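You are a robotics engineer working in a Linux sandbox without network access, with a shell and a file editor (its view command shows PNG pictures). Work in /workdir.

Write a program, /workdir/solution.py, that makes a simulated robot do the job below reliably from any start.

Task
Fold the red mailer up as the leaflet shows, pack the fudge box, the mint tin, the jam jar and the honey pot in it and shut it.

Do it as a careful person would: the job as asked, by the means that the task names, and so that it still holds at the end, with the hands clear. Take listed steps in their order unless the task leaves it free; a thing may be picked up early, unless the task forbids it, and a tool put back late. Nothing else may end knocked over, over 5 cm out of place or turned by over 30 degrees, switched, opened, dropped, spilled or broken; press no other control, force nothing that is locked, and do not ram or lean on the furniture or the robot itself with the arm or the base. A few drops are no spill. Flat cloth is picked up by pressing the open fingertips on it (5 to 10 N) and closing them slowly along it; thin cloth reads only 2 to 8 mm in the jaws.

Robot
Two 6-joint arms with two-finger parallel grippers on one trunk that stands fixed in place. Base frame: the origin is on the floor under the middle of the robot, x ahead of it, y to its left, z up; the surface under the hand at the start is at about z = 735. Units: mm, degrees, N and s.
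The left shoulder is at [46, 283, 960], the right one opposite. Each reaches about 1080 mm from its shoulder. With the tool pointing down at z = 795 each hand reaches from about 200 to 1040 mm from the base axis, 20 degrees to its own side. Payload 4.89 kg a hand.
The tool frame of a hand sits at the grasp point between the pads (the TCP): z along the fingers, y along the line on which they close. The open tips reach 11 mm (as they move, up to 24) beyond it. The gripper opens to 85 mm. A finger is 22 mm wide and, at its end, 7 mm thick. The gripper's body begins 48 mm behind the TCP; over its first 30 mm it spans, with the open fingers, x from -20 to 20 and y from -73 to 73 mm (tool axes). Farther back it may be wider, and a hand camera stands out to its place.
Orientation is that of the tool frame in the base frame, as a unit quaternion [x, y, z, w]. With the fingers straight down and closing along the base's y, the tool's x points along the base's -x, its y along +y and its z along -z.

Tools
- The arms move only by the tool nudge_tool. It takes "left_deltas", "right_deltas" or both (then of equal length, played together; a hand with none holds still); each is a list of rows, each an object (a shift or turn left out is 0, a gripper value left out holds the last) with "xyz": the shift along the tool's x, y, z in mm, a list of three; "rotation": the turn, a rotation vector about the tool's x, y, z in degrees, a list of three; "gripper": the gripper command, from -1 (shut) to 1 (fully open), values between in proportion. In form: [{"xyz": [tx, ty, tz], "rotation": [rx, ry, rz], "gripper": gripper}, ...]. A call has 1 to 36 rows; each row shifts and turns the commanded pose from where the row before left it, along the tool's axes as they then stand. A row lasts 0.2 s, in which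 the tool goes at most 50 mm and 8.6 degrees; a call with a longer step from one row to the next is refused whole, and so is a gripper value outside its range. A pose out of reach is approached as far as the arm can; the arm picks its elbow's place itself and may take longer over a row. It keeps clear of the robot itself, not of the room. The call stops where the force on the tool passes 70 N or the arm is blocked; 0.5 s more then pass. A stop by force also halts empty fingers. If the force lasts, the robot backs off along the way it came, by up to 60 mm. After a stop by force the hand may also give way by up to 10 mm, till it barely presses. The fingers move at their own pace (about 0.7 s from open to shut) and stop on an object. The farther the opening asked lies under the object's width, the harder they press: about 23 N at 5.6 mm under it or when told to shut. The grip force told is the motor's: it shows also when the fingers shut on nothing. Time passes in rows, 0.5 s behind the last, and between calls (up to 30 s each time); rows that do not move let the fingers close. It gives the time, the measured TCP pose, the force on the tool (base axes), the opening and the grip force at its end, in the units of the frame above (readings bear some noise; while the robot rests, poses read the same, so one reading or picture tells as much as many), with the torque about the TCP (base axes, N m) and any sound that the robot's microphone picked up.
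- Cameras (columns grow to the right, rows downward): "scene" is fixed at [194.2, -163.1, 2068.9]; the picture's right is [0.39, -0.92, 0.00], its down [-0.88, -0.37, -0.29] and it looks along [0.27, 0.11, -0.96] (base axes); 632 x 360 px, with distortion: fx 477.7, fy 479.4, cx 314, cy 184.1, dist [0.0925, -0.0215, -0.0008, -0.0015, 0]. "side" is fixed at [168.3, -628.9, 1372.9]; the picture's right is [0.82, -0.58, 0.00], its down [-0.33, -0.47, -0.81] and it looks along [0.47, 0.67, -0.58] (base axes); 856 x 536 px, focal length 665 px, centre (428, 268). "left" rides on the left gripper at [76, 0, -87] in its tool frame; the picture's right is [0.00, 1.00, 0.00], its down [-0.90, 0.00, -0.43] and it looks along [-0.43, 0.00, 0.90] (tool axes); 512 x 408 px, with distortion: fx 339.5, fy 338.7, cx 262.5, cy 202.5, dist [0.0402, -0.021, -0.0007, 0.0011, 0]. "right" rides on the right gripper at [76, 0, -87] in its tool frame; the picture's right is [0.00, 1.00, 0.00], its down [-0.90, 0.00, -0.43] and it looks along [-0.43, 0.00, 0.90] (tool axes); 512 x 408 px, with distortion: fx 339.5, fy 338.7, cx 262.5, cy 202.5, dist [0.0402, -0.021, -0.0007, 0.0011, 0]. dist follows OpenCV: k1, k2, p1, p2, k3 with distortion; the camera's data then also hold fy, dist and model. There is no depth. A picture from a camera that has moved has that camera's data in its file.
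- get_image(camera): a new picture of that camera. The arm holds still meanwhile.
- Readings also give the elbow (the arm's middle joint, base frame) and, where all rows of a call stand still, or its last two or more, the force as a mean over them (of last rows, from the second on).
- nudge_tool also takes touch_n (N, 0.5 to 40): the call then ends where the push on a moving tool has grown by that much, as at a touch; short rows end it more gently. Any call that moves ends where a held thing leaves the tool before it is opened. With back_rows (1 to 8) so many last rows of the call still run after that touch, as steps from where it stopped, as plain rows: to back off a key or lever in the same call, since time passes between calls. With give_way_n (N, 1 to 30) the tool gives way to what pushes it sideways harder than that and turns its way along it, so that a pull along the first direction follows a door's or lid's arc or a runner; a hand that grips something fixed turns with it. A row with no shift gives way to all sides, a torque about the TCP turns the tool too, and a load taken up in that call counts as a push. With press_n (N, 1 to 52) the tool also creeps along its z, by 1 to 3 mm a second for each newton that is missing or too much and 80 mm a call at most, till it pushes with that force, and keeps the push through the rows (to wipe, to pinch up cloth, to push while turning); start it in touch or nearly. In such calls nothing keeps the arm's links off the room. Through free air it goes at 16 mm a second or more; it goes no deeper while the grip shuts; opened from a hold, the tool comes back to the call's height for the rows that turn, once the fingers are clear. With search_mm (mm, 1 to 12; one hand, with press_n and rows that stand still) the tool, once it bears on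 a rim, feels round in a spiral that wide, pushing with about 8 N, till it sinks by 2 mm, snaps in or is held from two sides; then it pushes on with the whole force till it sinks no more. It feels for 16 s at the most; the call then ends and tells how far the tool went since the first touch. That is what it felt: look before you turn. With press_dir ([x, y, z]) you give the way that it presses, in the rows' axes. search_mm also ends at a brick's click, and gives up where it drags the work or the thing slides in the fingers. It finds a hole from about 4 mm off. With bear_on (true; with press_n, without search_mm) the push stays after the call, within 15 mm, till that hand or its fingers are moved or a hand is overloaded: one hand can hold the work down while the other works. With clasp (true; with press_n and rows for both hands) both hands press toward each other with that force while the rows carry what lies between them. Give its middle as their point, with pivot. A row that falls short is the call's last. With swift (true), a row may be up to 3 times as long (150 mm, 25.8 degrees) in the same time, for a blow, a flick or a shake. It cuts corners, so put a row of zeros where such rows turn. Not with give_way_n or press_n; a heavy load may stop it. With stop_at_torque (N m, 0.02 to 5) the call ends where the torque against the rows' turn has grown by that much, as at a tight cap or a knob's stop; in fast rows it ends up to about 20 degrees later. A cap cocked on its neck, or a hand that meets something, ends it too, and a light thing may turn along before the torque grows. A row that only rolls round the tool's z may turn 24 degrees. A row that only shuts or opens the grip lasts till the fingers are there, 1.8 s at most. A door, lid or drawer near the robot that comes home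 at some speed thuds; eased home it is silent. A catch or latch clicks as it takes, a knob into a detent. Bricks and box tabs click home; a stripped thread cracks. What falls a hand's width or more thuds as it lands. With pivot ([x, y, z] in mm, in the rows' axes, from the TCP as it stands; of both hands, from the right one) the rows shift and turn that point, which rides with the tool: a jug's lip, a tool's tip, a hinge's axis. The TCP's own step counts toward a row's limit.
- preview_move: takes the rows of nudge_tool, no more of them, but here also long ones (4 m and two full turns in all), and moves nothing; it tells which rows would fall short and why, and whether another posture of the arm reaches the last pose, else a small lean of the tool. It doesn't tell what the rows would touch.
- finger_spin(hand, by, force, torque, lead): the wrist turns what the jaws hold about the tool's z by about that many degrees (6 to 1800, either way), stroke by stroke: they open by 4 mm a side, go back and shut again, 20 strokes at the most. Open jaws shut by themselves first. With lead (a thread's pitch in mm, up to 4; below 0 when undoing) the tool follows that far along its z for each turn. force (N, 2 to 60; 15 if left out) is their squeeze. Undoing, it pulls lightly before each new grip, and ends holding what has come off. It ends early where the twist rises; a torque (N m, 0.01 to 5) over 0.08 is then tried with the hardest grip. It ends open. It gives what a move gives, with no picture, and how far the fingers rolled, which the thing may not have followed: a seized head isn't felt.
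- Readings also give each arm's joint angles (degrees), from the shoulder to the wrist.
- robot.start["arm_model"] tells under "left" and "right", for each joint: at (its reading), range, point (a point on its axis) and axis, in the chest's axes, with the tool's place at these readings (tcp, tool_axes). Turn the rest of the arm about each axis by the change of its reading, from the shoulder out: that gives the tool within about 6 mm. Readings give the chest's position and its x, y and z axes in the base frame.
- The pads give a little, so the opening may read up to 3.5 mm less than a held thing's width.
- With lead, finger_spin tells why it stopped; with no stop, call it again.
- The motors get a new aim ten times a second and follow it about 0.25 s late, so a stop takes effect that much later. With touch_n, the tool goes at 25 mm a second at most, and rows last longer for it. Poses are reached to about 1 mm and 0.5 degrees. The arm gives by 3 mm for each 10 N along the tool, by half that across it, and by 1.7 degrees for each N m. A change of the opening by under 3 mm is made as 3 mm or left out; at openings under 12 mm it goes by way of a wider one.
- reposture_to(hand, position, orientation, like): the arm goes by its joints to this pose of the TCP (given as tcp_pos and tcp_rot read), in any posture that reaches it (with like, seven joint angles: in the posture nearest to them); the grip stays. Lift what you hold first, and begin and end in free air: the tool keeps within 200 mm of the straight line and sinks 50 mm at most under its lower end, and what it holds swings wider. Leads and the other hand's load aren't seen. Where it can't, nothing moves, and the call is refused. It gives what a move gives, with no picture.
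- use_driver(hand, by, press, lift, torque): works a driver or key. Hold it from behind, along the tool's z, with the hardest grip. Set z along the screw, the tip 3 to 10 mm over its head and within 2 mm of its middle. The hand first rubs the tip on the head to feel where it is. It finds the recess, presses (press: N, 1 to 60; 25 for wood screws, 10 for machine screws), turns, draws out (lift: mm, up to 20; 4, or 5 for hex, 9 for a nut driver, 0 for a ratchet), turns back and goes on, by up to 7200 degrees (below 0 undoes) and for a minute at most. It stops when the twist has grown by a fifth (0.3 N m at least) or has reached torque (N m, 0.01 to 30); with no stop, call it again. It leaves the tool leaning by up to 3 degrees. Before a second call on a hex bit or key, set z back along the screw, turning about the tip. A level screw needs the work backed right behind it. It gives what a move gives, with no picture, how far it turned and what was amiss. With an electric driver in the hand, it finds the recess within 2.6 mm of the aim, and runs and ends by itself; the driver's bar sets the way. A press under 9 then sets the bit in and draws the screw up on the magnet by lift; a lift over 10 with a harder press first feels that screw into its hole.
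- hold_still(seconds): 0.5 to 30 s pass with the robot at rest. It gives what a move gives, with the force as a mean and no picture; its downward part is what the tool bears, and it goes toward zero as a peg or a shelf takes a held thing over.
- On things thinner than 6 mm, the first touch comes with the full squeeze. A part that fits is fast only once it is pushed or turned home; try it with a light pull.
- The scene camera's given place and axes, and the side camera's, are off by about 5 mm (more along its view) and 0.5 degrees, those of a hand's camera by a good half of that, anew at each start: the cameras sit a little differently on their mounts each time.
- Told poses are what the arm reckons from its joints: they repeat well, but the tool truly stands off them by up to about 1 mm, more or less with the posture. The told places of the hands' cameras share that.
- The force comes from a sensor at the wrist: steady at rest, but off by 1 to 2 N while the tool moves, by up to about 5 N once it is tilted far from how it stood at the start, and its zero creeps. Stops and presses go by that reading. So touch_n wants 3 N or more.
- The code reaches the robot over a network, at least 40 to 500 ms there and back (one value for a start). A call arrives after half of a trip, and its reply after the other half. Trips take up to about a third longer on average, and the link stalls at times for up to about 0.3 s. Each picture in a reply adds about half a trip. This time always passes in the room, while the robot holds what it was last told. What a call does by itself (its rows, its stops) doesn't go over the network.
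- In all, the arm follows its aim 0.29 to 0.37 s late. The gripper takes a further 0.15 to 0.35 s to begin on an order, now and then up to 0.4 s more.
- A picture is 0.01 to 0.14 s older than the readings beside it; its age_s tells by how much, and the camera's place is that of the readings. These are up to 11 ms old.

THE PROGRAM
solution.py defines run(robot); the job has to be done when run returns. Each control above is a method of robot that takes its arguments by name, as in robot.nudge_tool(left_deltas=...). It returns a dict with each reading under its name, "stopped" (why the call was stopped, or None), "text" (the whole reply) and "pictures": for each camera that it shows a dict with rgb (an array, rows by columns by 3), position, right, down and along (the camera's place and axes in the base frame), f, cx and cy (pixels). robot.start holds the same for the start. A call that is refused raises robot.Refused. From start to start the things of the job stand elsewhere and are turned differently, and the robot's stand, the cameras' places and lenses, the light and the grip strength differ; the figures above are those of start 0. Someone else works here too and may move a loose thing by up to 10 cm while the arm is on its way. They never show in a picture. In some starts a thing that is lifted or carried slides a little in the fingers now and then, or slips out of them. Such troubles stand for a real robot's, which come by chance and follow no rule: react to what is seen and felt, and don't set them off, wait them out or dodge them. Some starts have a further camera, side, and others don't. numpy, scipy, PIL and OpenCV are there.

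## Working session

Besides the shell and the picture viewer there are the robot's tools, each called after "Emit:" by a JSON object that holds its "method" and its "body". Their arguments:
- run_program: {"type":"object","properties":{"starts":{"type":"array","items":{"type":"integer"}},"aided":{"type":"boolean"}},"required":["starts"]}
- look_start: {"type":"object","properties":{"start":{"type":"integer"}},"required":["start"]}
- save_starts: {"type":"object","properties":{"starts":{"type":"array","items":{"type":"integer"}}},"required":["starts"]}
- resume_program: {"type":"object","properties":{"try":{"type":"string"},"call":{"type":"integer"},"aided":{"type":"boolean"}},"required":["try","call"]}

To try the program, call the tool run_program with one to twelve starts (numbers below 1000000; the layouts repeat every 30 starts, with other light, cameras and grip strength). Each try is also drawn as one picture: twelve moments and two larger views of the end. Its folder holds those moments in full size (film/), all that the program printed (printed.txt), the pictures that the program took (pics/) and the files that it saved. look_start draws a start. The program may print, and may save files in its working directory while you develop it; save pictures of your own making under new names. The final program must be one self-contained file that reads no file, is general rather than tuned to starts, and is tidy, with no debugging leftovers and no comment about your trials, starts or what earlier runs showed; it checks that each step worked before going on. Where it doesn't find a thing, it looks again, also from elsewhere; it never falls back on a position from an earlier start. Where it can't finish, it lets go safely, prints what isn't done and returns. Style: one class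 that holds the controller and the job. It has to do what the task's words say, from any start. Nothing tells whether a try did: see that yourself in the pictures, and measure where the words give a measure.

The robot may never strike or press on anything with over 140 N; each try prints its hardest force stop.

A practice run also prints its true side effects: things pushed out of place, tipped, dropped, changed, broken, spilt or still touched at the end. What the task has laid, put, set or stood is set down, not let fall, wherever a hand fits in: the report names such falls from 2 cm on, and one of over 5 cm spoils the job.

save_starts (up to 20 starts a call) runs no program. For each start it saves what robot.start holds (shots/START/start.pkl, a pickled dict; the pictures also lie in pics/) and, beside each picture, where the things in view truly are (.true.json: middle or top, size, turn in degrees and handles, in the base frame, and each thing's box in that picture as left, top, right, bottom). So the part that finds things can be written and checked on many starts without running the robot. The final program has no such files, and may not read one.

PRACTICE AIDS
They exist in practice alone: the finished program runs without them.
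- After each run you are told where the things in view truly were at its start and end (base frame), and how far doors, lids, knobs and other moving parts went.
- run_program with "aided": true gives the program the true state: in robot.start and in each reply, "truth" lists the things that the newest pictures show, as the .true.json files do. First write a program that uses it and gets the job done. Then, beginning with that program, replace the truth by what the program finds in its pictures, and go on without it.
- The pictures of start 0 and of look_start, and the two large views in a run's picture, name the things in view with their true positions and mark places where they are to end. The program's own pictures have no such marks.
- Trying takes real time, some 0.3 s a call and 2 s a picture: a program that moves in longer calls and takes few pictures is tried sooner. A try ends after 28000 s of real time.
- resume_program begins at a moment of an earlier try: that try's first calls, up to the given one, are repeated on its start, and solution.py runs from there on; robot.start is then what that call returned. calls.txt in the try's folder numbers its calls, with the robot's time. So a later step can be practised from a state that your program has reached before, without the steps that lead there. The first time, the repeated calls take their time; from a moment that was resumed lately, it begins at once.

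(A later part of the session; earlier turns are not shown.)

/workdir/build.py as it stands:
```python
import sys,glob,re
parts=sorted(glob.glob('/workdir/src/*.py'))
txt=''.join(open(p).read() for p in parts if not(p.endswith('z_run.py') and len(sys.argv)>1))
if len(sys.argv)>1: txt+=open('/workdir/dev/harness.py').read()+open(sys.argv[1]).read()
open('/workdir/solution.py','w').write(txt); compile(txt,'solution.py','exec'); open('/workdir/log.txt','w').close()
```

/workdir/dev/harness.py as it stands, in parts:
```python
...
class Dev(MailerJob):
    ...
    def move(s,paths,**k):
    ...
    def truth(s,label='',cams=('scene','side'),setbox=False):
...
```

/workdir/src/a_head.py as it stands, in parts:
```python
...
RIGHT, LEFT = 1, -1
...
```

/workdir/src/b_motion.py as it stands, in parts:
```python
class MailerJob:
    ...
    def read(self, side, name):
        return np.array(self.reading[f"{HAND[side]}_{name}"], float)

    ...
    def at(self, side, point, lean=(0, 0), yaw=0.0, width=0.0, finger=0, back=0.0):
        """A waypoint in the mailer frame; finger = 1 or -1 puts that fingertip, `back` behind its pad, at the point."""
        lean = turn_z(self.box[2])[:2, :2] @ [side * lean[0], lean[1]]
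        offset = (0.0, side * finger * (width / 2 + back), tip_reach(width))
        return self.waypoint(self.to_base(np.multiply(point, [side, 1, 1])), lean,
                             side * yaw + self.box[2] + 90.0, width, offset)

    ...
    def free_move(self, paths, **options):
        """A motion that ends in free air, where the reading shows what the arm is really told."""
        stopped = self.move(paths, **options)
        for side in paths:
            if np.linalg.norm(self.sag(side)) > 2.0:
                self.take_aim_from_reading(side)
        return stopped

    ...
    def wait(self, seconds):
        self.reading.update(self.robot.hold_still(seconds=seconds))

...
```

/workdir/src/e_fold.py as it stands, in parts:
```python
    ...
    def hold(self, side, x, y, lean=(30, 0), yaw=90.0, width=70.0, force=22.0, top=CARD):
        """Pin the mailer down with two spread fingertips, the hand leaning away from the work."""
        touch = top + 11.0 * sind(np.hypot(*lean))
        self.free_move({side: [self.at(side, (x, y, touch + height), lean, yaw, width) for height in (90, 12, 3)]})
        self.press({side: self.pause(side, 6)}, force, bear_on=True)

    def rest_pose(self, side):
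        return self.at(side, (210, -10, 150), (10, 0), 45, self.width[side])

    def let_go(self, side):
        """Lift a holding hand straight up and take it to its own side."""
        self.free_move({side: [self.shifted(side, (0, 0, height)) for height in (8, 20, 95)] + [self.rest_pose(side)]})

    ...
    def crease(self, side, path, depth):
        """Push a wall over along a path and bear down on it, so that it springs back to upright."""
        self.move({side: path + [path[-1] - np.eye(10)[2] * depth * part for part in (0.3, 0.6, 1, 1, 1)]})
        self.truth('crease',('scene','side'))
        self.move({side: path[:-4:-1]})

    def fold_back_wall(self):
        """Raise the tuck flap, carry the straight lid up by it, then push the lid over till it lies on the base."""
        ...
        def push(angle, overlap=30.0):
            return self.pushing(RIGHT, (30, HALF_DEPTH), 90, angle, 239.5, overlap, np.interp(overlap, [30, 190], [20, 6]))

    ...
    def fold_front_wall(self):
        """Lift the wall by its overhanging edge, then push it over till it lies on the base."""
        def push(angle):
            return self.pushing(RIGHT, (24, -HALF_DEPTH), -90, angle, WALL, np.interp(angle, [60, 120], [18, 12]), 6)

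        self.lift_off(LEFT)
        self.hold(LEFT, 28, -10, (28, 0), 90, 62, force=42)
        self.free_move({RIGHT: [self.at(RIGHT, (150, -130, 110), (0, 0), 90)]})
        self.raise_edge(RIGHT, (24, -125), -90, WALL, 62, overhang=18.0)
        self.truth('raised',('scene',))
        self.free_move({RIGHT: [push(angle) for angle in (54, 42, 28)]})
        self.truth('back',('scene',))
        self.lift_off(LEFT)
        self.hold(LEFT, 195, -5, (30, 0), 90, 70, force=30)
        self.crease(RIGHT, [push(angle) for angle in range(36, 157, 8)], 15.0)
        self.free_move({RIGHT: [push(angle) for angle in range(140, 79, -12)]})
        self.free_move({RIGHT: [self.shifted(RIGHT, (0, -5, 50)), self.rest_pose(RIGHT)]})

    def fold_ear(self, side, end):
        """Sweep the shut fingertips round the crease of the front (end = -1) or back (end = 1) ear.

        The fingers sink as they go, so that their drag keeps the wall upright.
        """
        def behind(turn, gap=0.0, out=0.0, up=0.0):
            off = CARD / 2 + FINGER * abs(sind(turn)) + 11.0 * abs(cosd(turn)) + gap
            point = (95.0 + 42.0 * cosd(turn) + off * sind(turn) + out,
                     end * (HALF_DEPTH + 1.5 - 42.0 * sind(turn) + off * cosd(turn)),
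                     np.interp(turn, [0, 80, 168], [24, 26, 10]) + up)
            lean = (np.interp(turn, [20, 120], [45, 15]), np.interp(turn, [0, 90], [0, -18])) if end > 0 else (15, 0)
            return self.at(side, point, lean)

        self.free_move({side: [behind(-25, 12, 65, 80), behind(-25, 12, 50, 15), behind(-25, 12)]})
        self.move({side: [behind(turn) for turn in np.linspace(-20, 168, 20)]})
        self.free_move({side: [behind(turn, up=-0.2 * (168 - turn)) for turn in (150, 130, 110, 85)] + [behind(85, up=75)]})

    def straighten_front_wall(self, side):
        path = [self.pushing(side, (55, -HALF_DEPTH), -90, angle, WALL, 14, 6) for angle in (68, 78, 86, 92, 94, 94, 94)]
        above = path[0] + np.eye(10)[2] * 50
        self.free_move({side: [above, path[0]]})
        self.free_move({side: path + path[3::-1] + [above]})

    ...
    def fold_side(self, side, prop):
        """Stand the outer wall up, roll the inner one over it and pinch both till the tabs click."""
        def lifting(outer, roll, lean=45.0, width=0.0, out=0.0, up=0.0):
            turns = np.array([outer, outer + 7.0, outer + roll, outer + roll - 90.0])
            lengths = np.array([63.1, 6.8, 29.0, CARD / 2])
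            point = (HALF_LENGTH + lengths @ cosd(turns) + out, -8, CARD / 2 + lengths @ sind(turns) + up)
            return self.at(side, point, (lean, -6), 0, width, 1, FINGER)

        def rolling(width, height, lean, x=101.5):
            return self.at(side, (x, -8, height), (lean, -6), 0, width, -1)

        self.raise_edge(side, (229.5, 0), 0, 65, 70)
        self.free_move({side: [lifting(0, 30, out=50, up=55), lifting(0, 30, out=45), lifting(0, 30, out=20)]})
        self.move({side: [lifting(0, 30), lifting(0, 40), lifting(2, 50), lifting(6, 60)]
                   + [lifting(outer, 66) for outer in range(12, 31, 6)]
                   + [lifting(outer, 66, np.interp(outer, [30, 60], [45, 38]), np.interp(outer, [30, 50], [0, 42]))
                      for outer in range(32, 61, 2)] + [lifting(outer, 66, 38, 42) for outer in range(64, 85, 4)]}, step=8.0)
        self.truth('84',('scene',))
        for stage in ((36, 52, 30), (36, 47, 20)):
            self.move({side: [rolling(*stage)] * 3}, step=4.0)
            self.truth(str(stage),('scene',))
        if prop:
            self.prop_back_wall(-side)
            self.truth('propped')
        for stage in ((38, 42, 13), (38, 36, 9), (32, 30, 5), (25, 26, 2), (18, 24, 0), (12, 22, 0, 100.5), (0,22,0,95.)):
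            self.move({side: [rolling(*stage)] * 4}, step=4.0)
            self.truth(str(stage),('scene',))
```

Emit:
{"method": "resume_program", "body": {"try": "046_start23", "call": 155, "aided": true}}

```text
start 23: the program ran to its end; ended at 298 s after 19 calls; force stops 0; side effects: gift box left side is still touched; gift box left inner is still touched; picture: runs/047_start23/film.png
truly, at the start (base frame, mm): red mailer middle [612.0, -38.0, 736.0], turned -102.0 degrees; fudge box middle [820.0, -294.0, 746.0], turned 84.0 degrees; red mailer inside top [616.0, -39.0, 738.0], turned -102.0 degrees; mint tin middle [570.0, -405.0, 747.0], turned -159.0 degrees; jam jar middle [611.0, 277.0, 753.0], turned 24.0 degrees; honey pot middle [839.0, 176.0, 753.0], turned 43.0 degrees; red mailer left inner wall middle [653.0, 157.0, 736.0], turned to 0.0 degrees (shut 90.0, open 0.0); red mailer left wall top middle [646.0, 123.0, 736.0], turned to 0.0 degrees (shut 90.0, open 0.0); red mailer left front ear middle [548.0, 101.0, 736.0], turned to -0.0 degrees (shut 90.0, open 0.0); red mailer left outer wall middle [639.0, 89.0, 736.0], turned to 0.0 degrees (shut 90.0, open 0.0); red mailer right inner wall middle [570.0, -233.0, 736.0], turned to 0.0 degrees (shut 90.0, open 0.0); red mailer right wall top middle [577.0, -199.0, 736.0], turned to 0.0 degrees (shut 90.0, open 0.0); red mailer right outer wall middle [584.0, -165.0, 736.0], turned to 0.0 degrees (shut 90.0, open 0.0); red mailer left back ear middle [727.0, 63.0, 736.0], turned to 0.0 degrees (shut 90.0, open 0.0); red mailer right back ear middle [676.0, -177.0, 736.0], turned to 0.0 degrees (shut 90.0, open 0.0); red mailer right front ear middle [496.0, -138.0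, 736.0], turned to -0.0 degrees (shut 90.0, open 0.0)
truly, at the end (base frame, mm): red mailer middle [582.0, -54.0, 737.0], turned -89.0 degrees; fudge box middle [820.0, -294.0, 746.0], turned 84.0 degrees; red mailer inside top [586.0, -54.0, 738.0], turned -89.0 degrees; mint tin middle [570.0, -405.0, 747.0], turned -159.0 degrees; jam jar middle [611.0, 277.0, 753.0], turned 24.0 degrees; honey pot middle [839.0, 176.0, 753.0], turned 43.0 degrees; red mailer left inner wall middle [579.0, 38.0, 772.0], turned to 117.4 degrees (shut 90.0, open 0.0); red mailer left outer wall middle [579.0, 44.0, 768.0], turned to 90.3 degrees (shut 90.0, open 0.0); red mailer left wall top middle [579.0, 41.0, 801.0], turned to 62.3 degrees (shut 90.0, open 0.0); red mailer left front ear middle [541.0, 40.0, 770.0], turned to 89.9 degrees (shut 90.0, open 0.0); red mailer left back ear middle [613.0, 42.0, 766.0], turned to 89.8 degrees (shut 90.0, open 0.0); red mailer left lid wing middle [637.0, 58.0, 860.0], turned to -0.9 degrees (shut 90.0, open 0.0); red mailer front wall middle [516.0, -56.0, 768.0], turned to 82.7 degrees (shut 90.0, open 0.0); red mailer right front ear middle [546.0, -152.0, 770.0], turned to 85.9 degrees (shut 90.0, open 0.0); red mailer back wall middle [642.0, -53.0, 768.0], turned to 91.0 degrees (shut 90.0, open 0.0); red mailer lid middle [640.0, -53.0, 860.0], turned to 1.3 degrees (shut 90.0, open 0.0)
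truly, parts that move: red mailer left inner wall turns from 90 (shut) to 0 (open) degrees: 0 at the start, 0 to 126.5 on the way, 117.4 at the end; red mailer left wall top turns from 90 (shut) to 0 (open) degrees: 0 at the start, -0.6 to 62.3 on the way, 62.3 at the end; red mailer left front ear turns from 90 (shut) to 0 (open) degrees: -0 at the start, -19.4 to 170.7 on the way, 89.9 at the end; red mailer left outer wall turns from 90 (shut) to 0 (open) degrees: 0 at the start, -0.1 to 91.7 on the way, 90.3 at the end; red mailer right inner wall turns from 90 (shut) to 0 (open) degrees: 0 at the start, 0 to 0 on the way, 0 at the end; red mailer right wall top turns from 90 (shut) to 0 (open) degrees: 0 at the start, 0 to 0 on the way, 0 at the end; red mailer right outer wall turns from 90 (shut) to 0 (open) degrees: 0 at the start, 0 to 0.1 on the way, 0.1 at the end; red mailer left back ear turns from 90 (shut) to 0 (open) degrees: 0 at the start, -5.5 to 158.9 on the way, 89.8 at the end
```

```bash
cd /workdir && cat log.txt
```

```text
----------- 09:46:41
t277.9 L tip[95.6 -8.2 23.2] e[-0.  0.  4.9] F[1.3 -2.6 16.9] w9.3 
== drag [578.0, -53.0, 737.0] -90.0 tilt 0 BW=91 FW=82 lBE=90 lFE=90 lI=121 lO=90 lT=58 LID=3 TUCK=4
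t279.6 L tip[95.5 -8.1 23.1] e[-0.1 -0.  9.8] F[3.6 -7.3 30.6] w9.3 
== drag [578.0, -53.0, 737.0] -90.0 tilt 0 BW=91 FW=82 lBE=90 lFE=90 lI=121 lO=90 lT=59 LID=3 TUCK=4
t281.4 L tip[95.4 -8.1 23. ] e[-0.2 -0. 14.7] F[4.4 -8. 35.8] w9.3 
== drag [578.0, -53.0, 736.0] -90.0 tilt 0 BW=91 FW=82 lBE=90 lFE=90 lI=120 lO=90 lT=60 LID=3 TUCK=4
t283.4 L tip[95.4 -8. 22.9] e[-0.2 0.1 5.6] F[2.9 -5.4 22. ] w9.3 
== drag [578.0, -53.0, 736.0] -90.0 tilt 0 BW=91 FW=82 lBE=90 lFE=90 lI=120 lO=90 lT=60 LID=3 TUCK=4
t287.2 R tip[149.8 -80.5 129.8] e[-0.2 -0.5 -0.2] F[0. 0.2 0. ] w0.0 
== unpropped [578.0, -53.0, 736.0] -89.0 tilt 0 BW=91 FW=82 lBE=90 lFE=90 lI=119 lO=90 lT=60 rFE=86
t289.1 R tip[55. -93.5 44.7] e[-0. -0.8 -0.4] F[-0.5 0.1 -0.5] w0.0 
t292.4 R tip[55.3 -92.8 94.7] e[0.3 -0.2 -0.4] F[-0.1 0. -0.8] w0.0 
== front [582.0, -54.0, 737.0] -88.0 tilt 0 BW=91 FW=83 lBE=90 lFE=90 lI=119 lO=90 lT=61 rFE=86
t294.2 L tip[94.5 -5.9 22.7] e[-1.1 2. 10.3] F[0.6 0.5 24.2] w9.3 
== drag [582.0, -54.0, 737.0] -89.0 tilt 0 BW=91 FW=83 lBE=90 lFE=90 lI=119 lO=90 lT=61 rFE=86
t296.0 L tip[94.4 -5.9 22.6] e[-1.2 2. 15.2] F[3.4 -4.6 39. ] w9.3 
== drag [582.0, -54.0, 737.0] -89.0 tilt 0 BW=91 FW=83 lBE=90 lFE=90 lI=118 lO=90 lT=61 rFE=86
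t297.7 L tip[94.3 -5.8 22.5] e[-1.2 2. 20.1] F[3.2 -3.8 47.8] w9.3 
== drag [582.0, -54.0, 737.0] -89.0 tilt 0 BW=91 FW=83 lBE=90 lFE=90 lI=118 lO=90 lT=62 rFE=86
real 42
```

```bash
cd /workdir && python3 - <<'EOF'
s=open('src/e_fold.py').read()
s=s.replace('''        self.truth('crease',('scene','side'))
''','''        self.wait(6.0)
        self.truth('crease',('scene','side'))
''')
s=s.replace("self.crease(RIGHT, [push(angle) for angle in range(36, 157, 8)], 15.0)","self.crease(RIGHT, [push(angle) for angle in range(35, 148, 8)], 20.0)")
s=s.replace('''np.linspace(-20, 168, 20)]})
''','''np.linspace(-20, 168, 20)]})
        self.wait(4.0)
''')
a=s.index("        for stage in ((38, 42, 13)")
s=s[:a]+'''        for stage in ((38, 42, 13), (38, 36, 9), (32, 30, 5), (25, 26, 2), (18, 24, 0), (14, 22, 0, 100.5)):
            self.move({side: [rolling(*stage)] * 4}, step=4.0)
            self.truth(str(stage),('scene',))
'''
open('src/e_fold.py','w').write(s)
EOF
cat > dev/x3.py <<'EOF'
def experiment(j):
    j.edge=478; j.box=np.array([565.8,-54.1,-89.7]); j.verbose=False
    j.fold_back_wall()
    j.truth('back wall',setbox=True)
    j.fold_front_wall()
    j.let_go(LEFT)
    j.truth('front wall',setbox=True)
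    for side in (RIGHT,LEFT):
        j.hold(-side,28,-5,(28,0),90,24,force=32)
        for end in (1,-1):
            j.fold_ear(side,end)
            j.truth('ear',('scene',))
        if side==RIGHT:
            j.let_go(LEFT)
            j.free_move({RIGHT:[j.rest_pose(RIGHT)]})
    j.straighten_front_wall(LEFT)
    j.truth('ears',setbox=True)
    j.fold_side(LEFT,True)
    j.verbose=True
    j.move({LEFT:[j.at(LEFT,(100.5,20,28),(0,-35),0,14,-1)]},step=6,turn=4)
    j.truth('leaned',('scene',))
    for z in (24,20,16,12):
        j.move({LEFT:[j.at(LEFT,(100.5,20,z),(0,-35),0,14,-1)]*3},step=6,turn=4)
        j.truth(f'z {z}',('scene',))
    j.truth('end',('scene','side','left'))
EOF
python3 build.py dev/x3.py
```

```text
(no output)
```

Emit:
{"method": "resume_program", "body": {"try": "043_start23", "call": 39, "aided": true}}

```text
start 23: the program ran to its end; ended at 312 s after 136 calls; force stops 0; side effects: gift box left roll is still touched; gift box left inner is still touched; gift box flap is still touched; gift box left side is still touched; picture: runs/048_start23/film.png
truly, at the start (base frame, mm): red mailer middle [612.0, -38.0, 736.0], turned -102.0 degrees; fudge box middle [820.0, -294.0, 746.0], turned 84.0 degrees; red mailer inside top [616.0, -39.0, 738.0], turned -102.0 degrees; mint tin middle [570.0, -405.0, 747.0], turned -159.0 degrees; jam jar middle [611.0, 277.0, 753.0], turned 24.0 degrees; honey pot middle [839.0, 176.0, 753.0], turned 43.0 degrees; red mailer left inner wall middle [653.0, 157.0, 736.0], turned to 0.0 degrees (shut 90.0, open 0.0); red mailer left wall top middle [646.0, 123.0, 736.0], turned to 0.0 degrees (shut 90.0, open 0.0); red mailer left front ear middle [548.0, 101.0, 736.0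], turned to -0.0 degrees (shut 90.0, open 0.0); red mailer left outer wall middle [639.0, 89.0, 736.0], turned to 0.0 degrees (shut 90.0, open 0.0); red mailer right inner wall middle [570.0, -233.0, 736.0], turned to 0.0 degrees (shut 90.0, open 0.0); red mailer right wall top middle [577.0, -199.0, 736.0], turned to 0.0 degrees (shut 90.0, open 0.0); red mailer right outer wall middle [584.0, -165.0, 736.0], turned to 0.0 degrees (shut 90.0, open 0.0); red mailer left back ear middle [727.0, 63.0, 736.0], turned to 0.0 degrees (shut 90.0, open 0.0); red mailer right back ear middle [676.0, -177.0, 736.0], turned to 0.0 degrees (shut 90.0, open 0.0); red mailer right front ear middle [496.0, -138.0, 736.0], turned to -0.0 degrees (shut 90.0, open 0.0)
truly, at the end (base frame, mm): red mailer middle [598.0, -53.0, 737.0], turned -92.0 degrees; fudge box middle [820.0, -294.0, 746.0], turned 84.0 degrees; red mailer inside top [602.0, -53.0, 738.0], turned -92.0 degrees; mint tin middle [570.0, -405.0, 747.0], turned -159.0 degrees; jam jar middle [611.0, 277.0, 753.0], turned 24.0 degrees; honey pot middle [839.0, 176.0, 753.0], turned 43.0 degrees; red mailer left front ear middle [566.0, 43.0, 768.0], turned to 90.1 degrees (shut 90.0, open 0.0); red mailer left inner wall middle [601.0, 36.0, 773.0], turned to 123.2 degrees (shut 90.0, open 0.0); red mailer left outer wall middle [601.0, 45.0, 768.0], turned to 90.4 degrees (shut 90.0, open 0.0); red mailer left wall top middle [601.0, 42.0, 802.0], turned to 51.0 degrees (shut 90.0, open 0.0); red mailer tuck flap middle [629.0, -54.0, 944.0], turned to 11.4 degrees (shut 90.0, open 0.0); red mailer front wall middle [535.0, -51.0, 768.0], turned to 88.0 degrees (shut 90.0, open 0.0); red mailer lid middle [649.0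, -55.0, 859.0], turned to 8.4 degrees (shut 90.0, open 0.0); red mailer left lid wing middle [654.0, 56.0, 860.0], turned to -3.8 degrees (shut 90.0, open 0.0); red mailer back wall middle [659.0, -55.0, 768.0], turned to 90.8 degrees (shut 90.0, open 0.0); red mailer right lid wing middle [645.0, -165.0, 860.0], turned to 0.3 degrees (shut 90.0, open 0.0)
truly, parts that move: red mailer left inner wall turns from 90 (shut) to 0 (open) degrees: 0 at the start, 0 to 139.1 on the way, 123.2 at the end; red mailer left wall top turns from 90 (shut) to 0 (open) degrees: 0 at the start, -0.7 to 51 on the way, 51 at the end; red mailer left front ear turns from 90 (shut) to 0 (open) degrees: -0 at the start, -30.9 to 169.8 on the way, 90.1 at the end; red mailer left outer wall turns from 90 (shut) to 0 (open) degrees: 0 at the start, -2 to 90.6 on the way, 90.4 at the end; red mailer right inner wall turns from 90 (shut) to 0 (open) degrees: 0 at the start, 0 to 0 on the way, -0 at the end; red mailer right wall top turns from 90 (shut) to 0 (open) degrees: 0 at the start, 0 to 0 on the way, -0 at the end; red mailer right outer wall turns from 90 (shut) to 0 (open) degrees: 0 at the start, 0 to 0.1 on the way, 0.1 at the end; red mailer left back ear turns from 90 (shut) to 0 (open) degrees: 0 at the start, -47.9 to 163.4 on the way, 90 at the end
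```

```bash
cd /workdir && cat log.txt; tail -14 runs/048*/calls.txt | tr '\n' ';'
```

```text
----------- 09:49:59
== pinch [566.0, -54.0, 737.0] -90.0 tilt 0 TUCK=88
== 120 [566.0, -54.0, 738.0] -90.0 tilt 0 BW=115 LID=7 TUCK=-24
== released [566.0, -54.0, 737.0] -90.0 tilt 0 BW=50 TUCK=5
== slid [566.0, -53.0, 737.0] -90.0 tilt 0 BW=121
== crease [566.0, -53.0, 736.0] -90.0 tilt 0 BW=154 lBE=-48 rBE=-48
== back wall [566.0, -53.0, 737.0] -90.0 tilt 0 lBE=-21 rBE=-21
   box [565.8 -53.2 -89.7] 7
== raised [568.0, -53.0, 736.0] -89.0 tilt 0 BW=89 FW=66 lBE=-21
== back [568.0, -53.0, 736.0] -89.0 tilt 0 BW=89 FW=36 lBE=-21
== crease [576.0, -52.0, 736.0] -88.0 tilt 0 BW=88 FW=149 lBE=-21 lFE=-31 rFE=-31
== front wall [576.0, -52.0, 737.0] -88.0 tilt 0 lBE=-21 lFE=-13 rFE=-13
   box [575.8 -52.3 -88. ] 7
== ear [576.0, -53.0, 736.0] -88.0 tilt 0 BW=85 FW=87 lBE=-21 lFE=-13 rBE=96 rFE=-13
== ear [576.0, -53.0, 736.0] -88.0 tilt 0 BW=85 FW=80 lBE=-21 lFE=-13 rBE=96 rFE=95
== ear [577.0, -53.0, 736.0] -88.0 tilt 0 BW=84 FW=80 lBE=94 lFE=-13 rBE=96 rFE=95
== ear [577.0, -53.0, 736.0] -88.0 tilt 0 BW=84 FW=80 lBE=94 lFE=96 rBE=96 rFE=95
== ears [578.0, -53.0, 736.0] -89.0 tilt 0 BW=84 FW=88 lBE=94 lFE=96 rBE=96 rFE=95
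   box [578.2 -53.1 -88.7] 9
== 84 [579.0, -54.0, 736.0] -89.0 tilt 0 BW=84 FW=88 lBE=94 lFE=96 lI=58 lO=84 lT=8 rFE=95
== (36, 52, 30) [579.0, -54.0, 736.0] -89.0 tilt 0 BW=84 FW=88 lBE=94 lFE=96 lI=78 lO=91 lT=13 rFE=95
== (36, 47, 20) [579.0, -54.0, 736.0] -89.0 tilt 0 BW=84 FW=88 lBE=94 lFE=96 lI=99 lO=90 lT=12 rFE=95
== propped [578.0, -54.0, 736.0] -89.0 tilt 0 BW=91 FW=88 lBE=94 lFE=96 lI=102 lO=90 lT=9 LID=4 TUCK=4
== (38, 42, 13) [578.0, -54.0, 736.0] -90.0 tilt 0 BW=91 FW=88 lBE=94 lFE=96 lI=112 lO=90 lT=9 LID=3 TUCK=4
== (38, 36, 9) [577.0, -54.0, 736.0] -90.0 tilt 0 BW=91 FW=88 lBE=94 lFE=96 lI=122 lO=90 lT=9 LID=3 TUCK=4
== (32, 30, 5) [577.0, -54.0, 736.0] -90.0 tilt 0 BW=91 FW=88 lBE=92 lFE=91 lI=135 lO=89 lT=9 LID=3 TUCK=4
== (25, 26, 2) [576.0, -53.0, 736.0] -90.0 tilt 0 BW=91 FW=88 lBE=90 lFE=90 lI=139 lO=90 lT=14 LID=2 TUCK=4
== (18, 24, 0) [577.0, -52.0, 738.0] -90.0 tilt 1 BW=91 FW=88 lBE=90 lFE=90 lI=133 lW=-2 lO=90 lT=28 LID=3 TUCK=4
== (14, 22, 0, 100.5) [577.0, -52.0, 737.0] -90.0 tilt 0 BW=91 FW=88 lBE=90 lFE=90 lI=130 lW=-2 lO=90 lT=37 LID=3 TUCK=4
t302.5 L tip[92.6 19.2 29.5] e[-0.6 -0.7 1.5] F[-2.2 -3.  6.1] w15.2 
== leaned [597.0, -54.0, 738.0] -93.0 tilt 1 BW=91 FW=88 lBE=90 lFE=90 lI=127 lW=-4 lO=90 lT=44 LID=7 TUCK=8
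t304.6 L tip[93.6 20.2 25. ] e[0.1 0.2 0.9] F[-0.  0.5 4. ] w14.3 
== z 24 [599.0, -53.0, 736.0] -91.0 tilt 0 BW=91 FW=88 lBE=90 lFE=90 lI=124 lW=-4 lO=90 lT=48 LID=9 TUCK=12
t307.3 L tip[93.1 20.5 21.7] e[-0.4 0.5 1.6] F[-0.  0.7 5.3] w14.9 
== z 20 [598.0, -53.0, 737.0] -92.0 tilt 0 BW=91 FW=88 lBE=90 lFE=90 lI=124 lW=-4 lO=90 lT=49 LID=8 TUCK=12
t308.9 L tip[93.3 20.5 17.5] e[0. 0.5 1.4] F[-0.2 0.7 5.3] w14.3 
== z 16 [598.0, -53.0, 737.0] -92.0 tilt 0 BW=91 FW=88 lBE=90 lFE=90 lI=124 lW=-4 lO=90 lT=50 LID=8 TUCK=11
t310.4 L tip[93.4 20.4 15.7] e[0. 0.5 3.7] F[0.8 0.7 11.3] w14.3 
== z 12 [598.0, -53.0, 737.0] -92.0 tilt 0 BW=91 FW=88 lBE=90 lFE=90 lI=123 lW=-4 lO=90 lT=51 LID=8 TUCK=11
== end [598.0, -53.0, 737.0] -92.0 tilt 0 BW=91 FW=88 lBE=90 lFE=90 lI=123 lW=-4 lO=90 lT=51 LID=8 TUCK=11
real 389
162 302.5 s nudge_tool;163 302.6 s get_image;164 304.6 s nudge_tool;165 304.7 s get_image;166 306.4 s nudge_tool;167 307.3 s nudge_tool;168 307.5 s get_image;169 308.9 s nudge_tool;170 309.0 s get_image;171 310.4 s nudge_tool;172 310.6 s get_image;173 310.8 s get_image;174 311.0 s get_image;175 311.4 s get_image;
```

```bash
cd /workdir && ls && wc -l src/* dev/* && cat src/a_head.py src/b_motion.py
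```

```text
build.py
dev
log.txt
m0.png
m1.png
m2.png
mont.py
mosaic_clean.png
pics
runs
shots
solution.py
src
start0
v0.png
v1.png
     91 src/a_head.py
    147 src/b_motion.py
    209 src/e_fold.py
      0 dev/__pycache__
     79 dev/fake.py
     73 dev/harness.py
     69 dev/lib.py
      9 dev/sheet.py
     10 dev/top.py
     19 dev/util.py
      6 dev/x1.py
     10 dev/x2.py
     25 dev/x3.py
     14 dev/x4.py
    761 totalwc: dev/__pycache__: Is a directory
```

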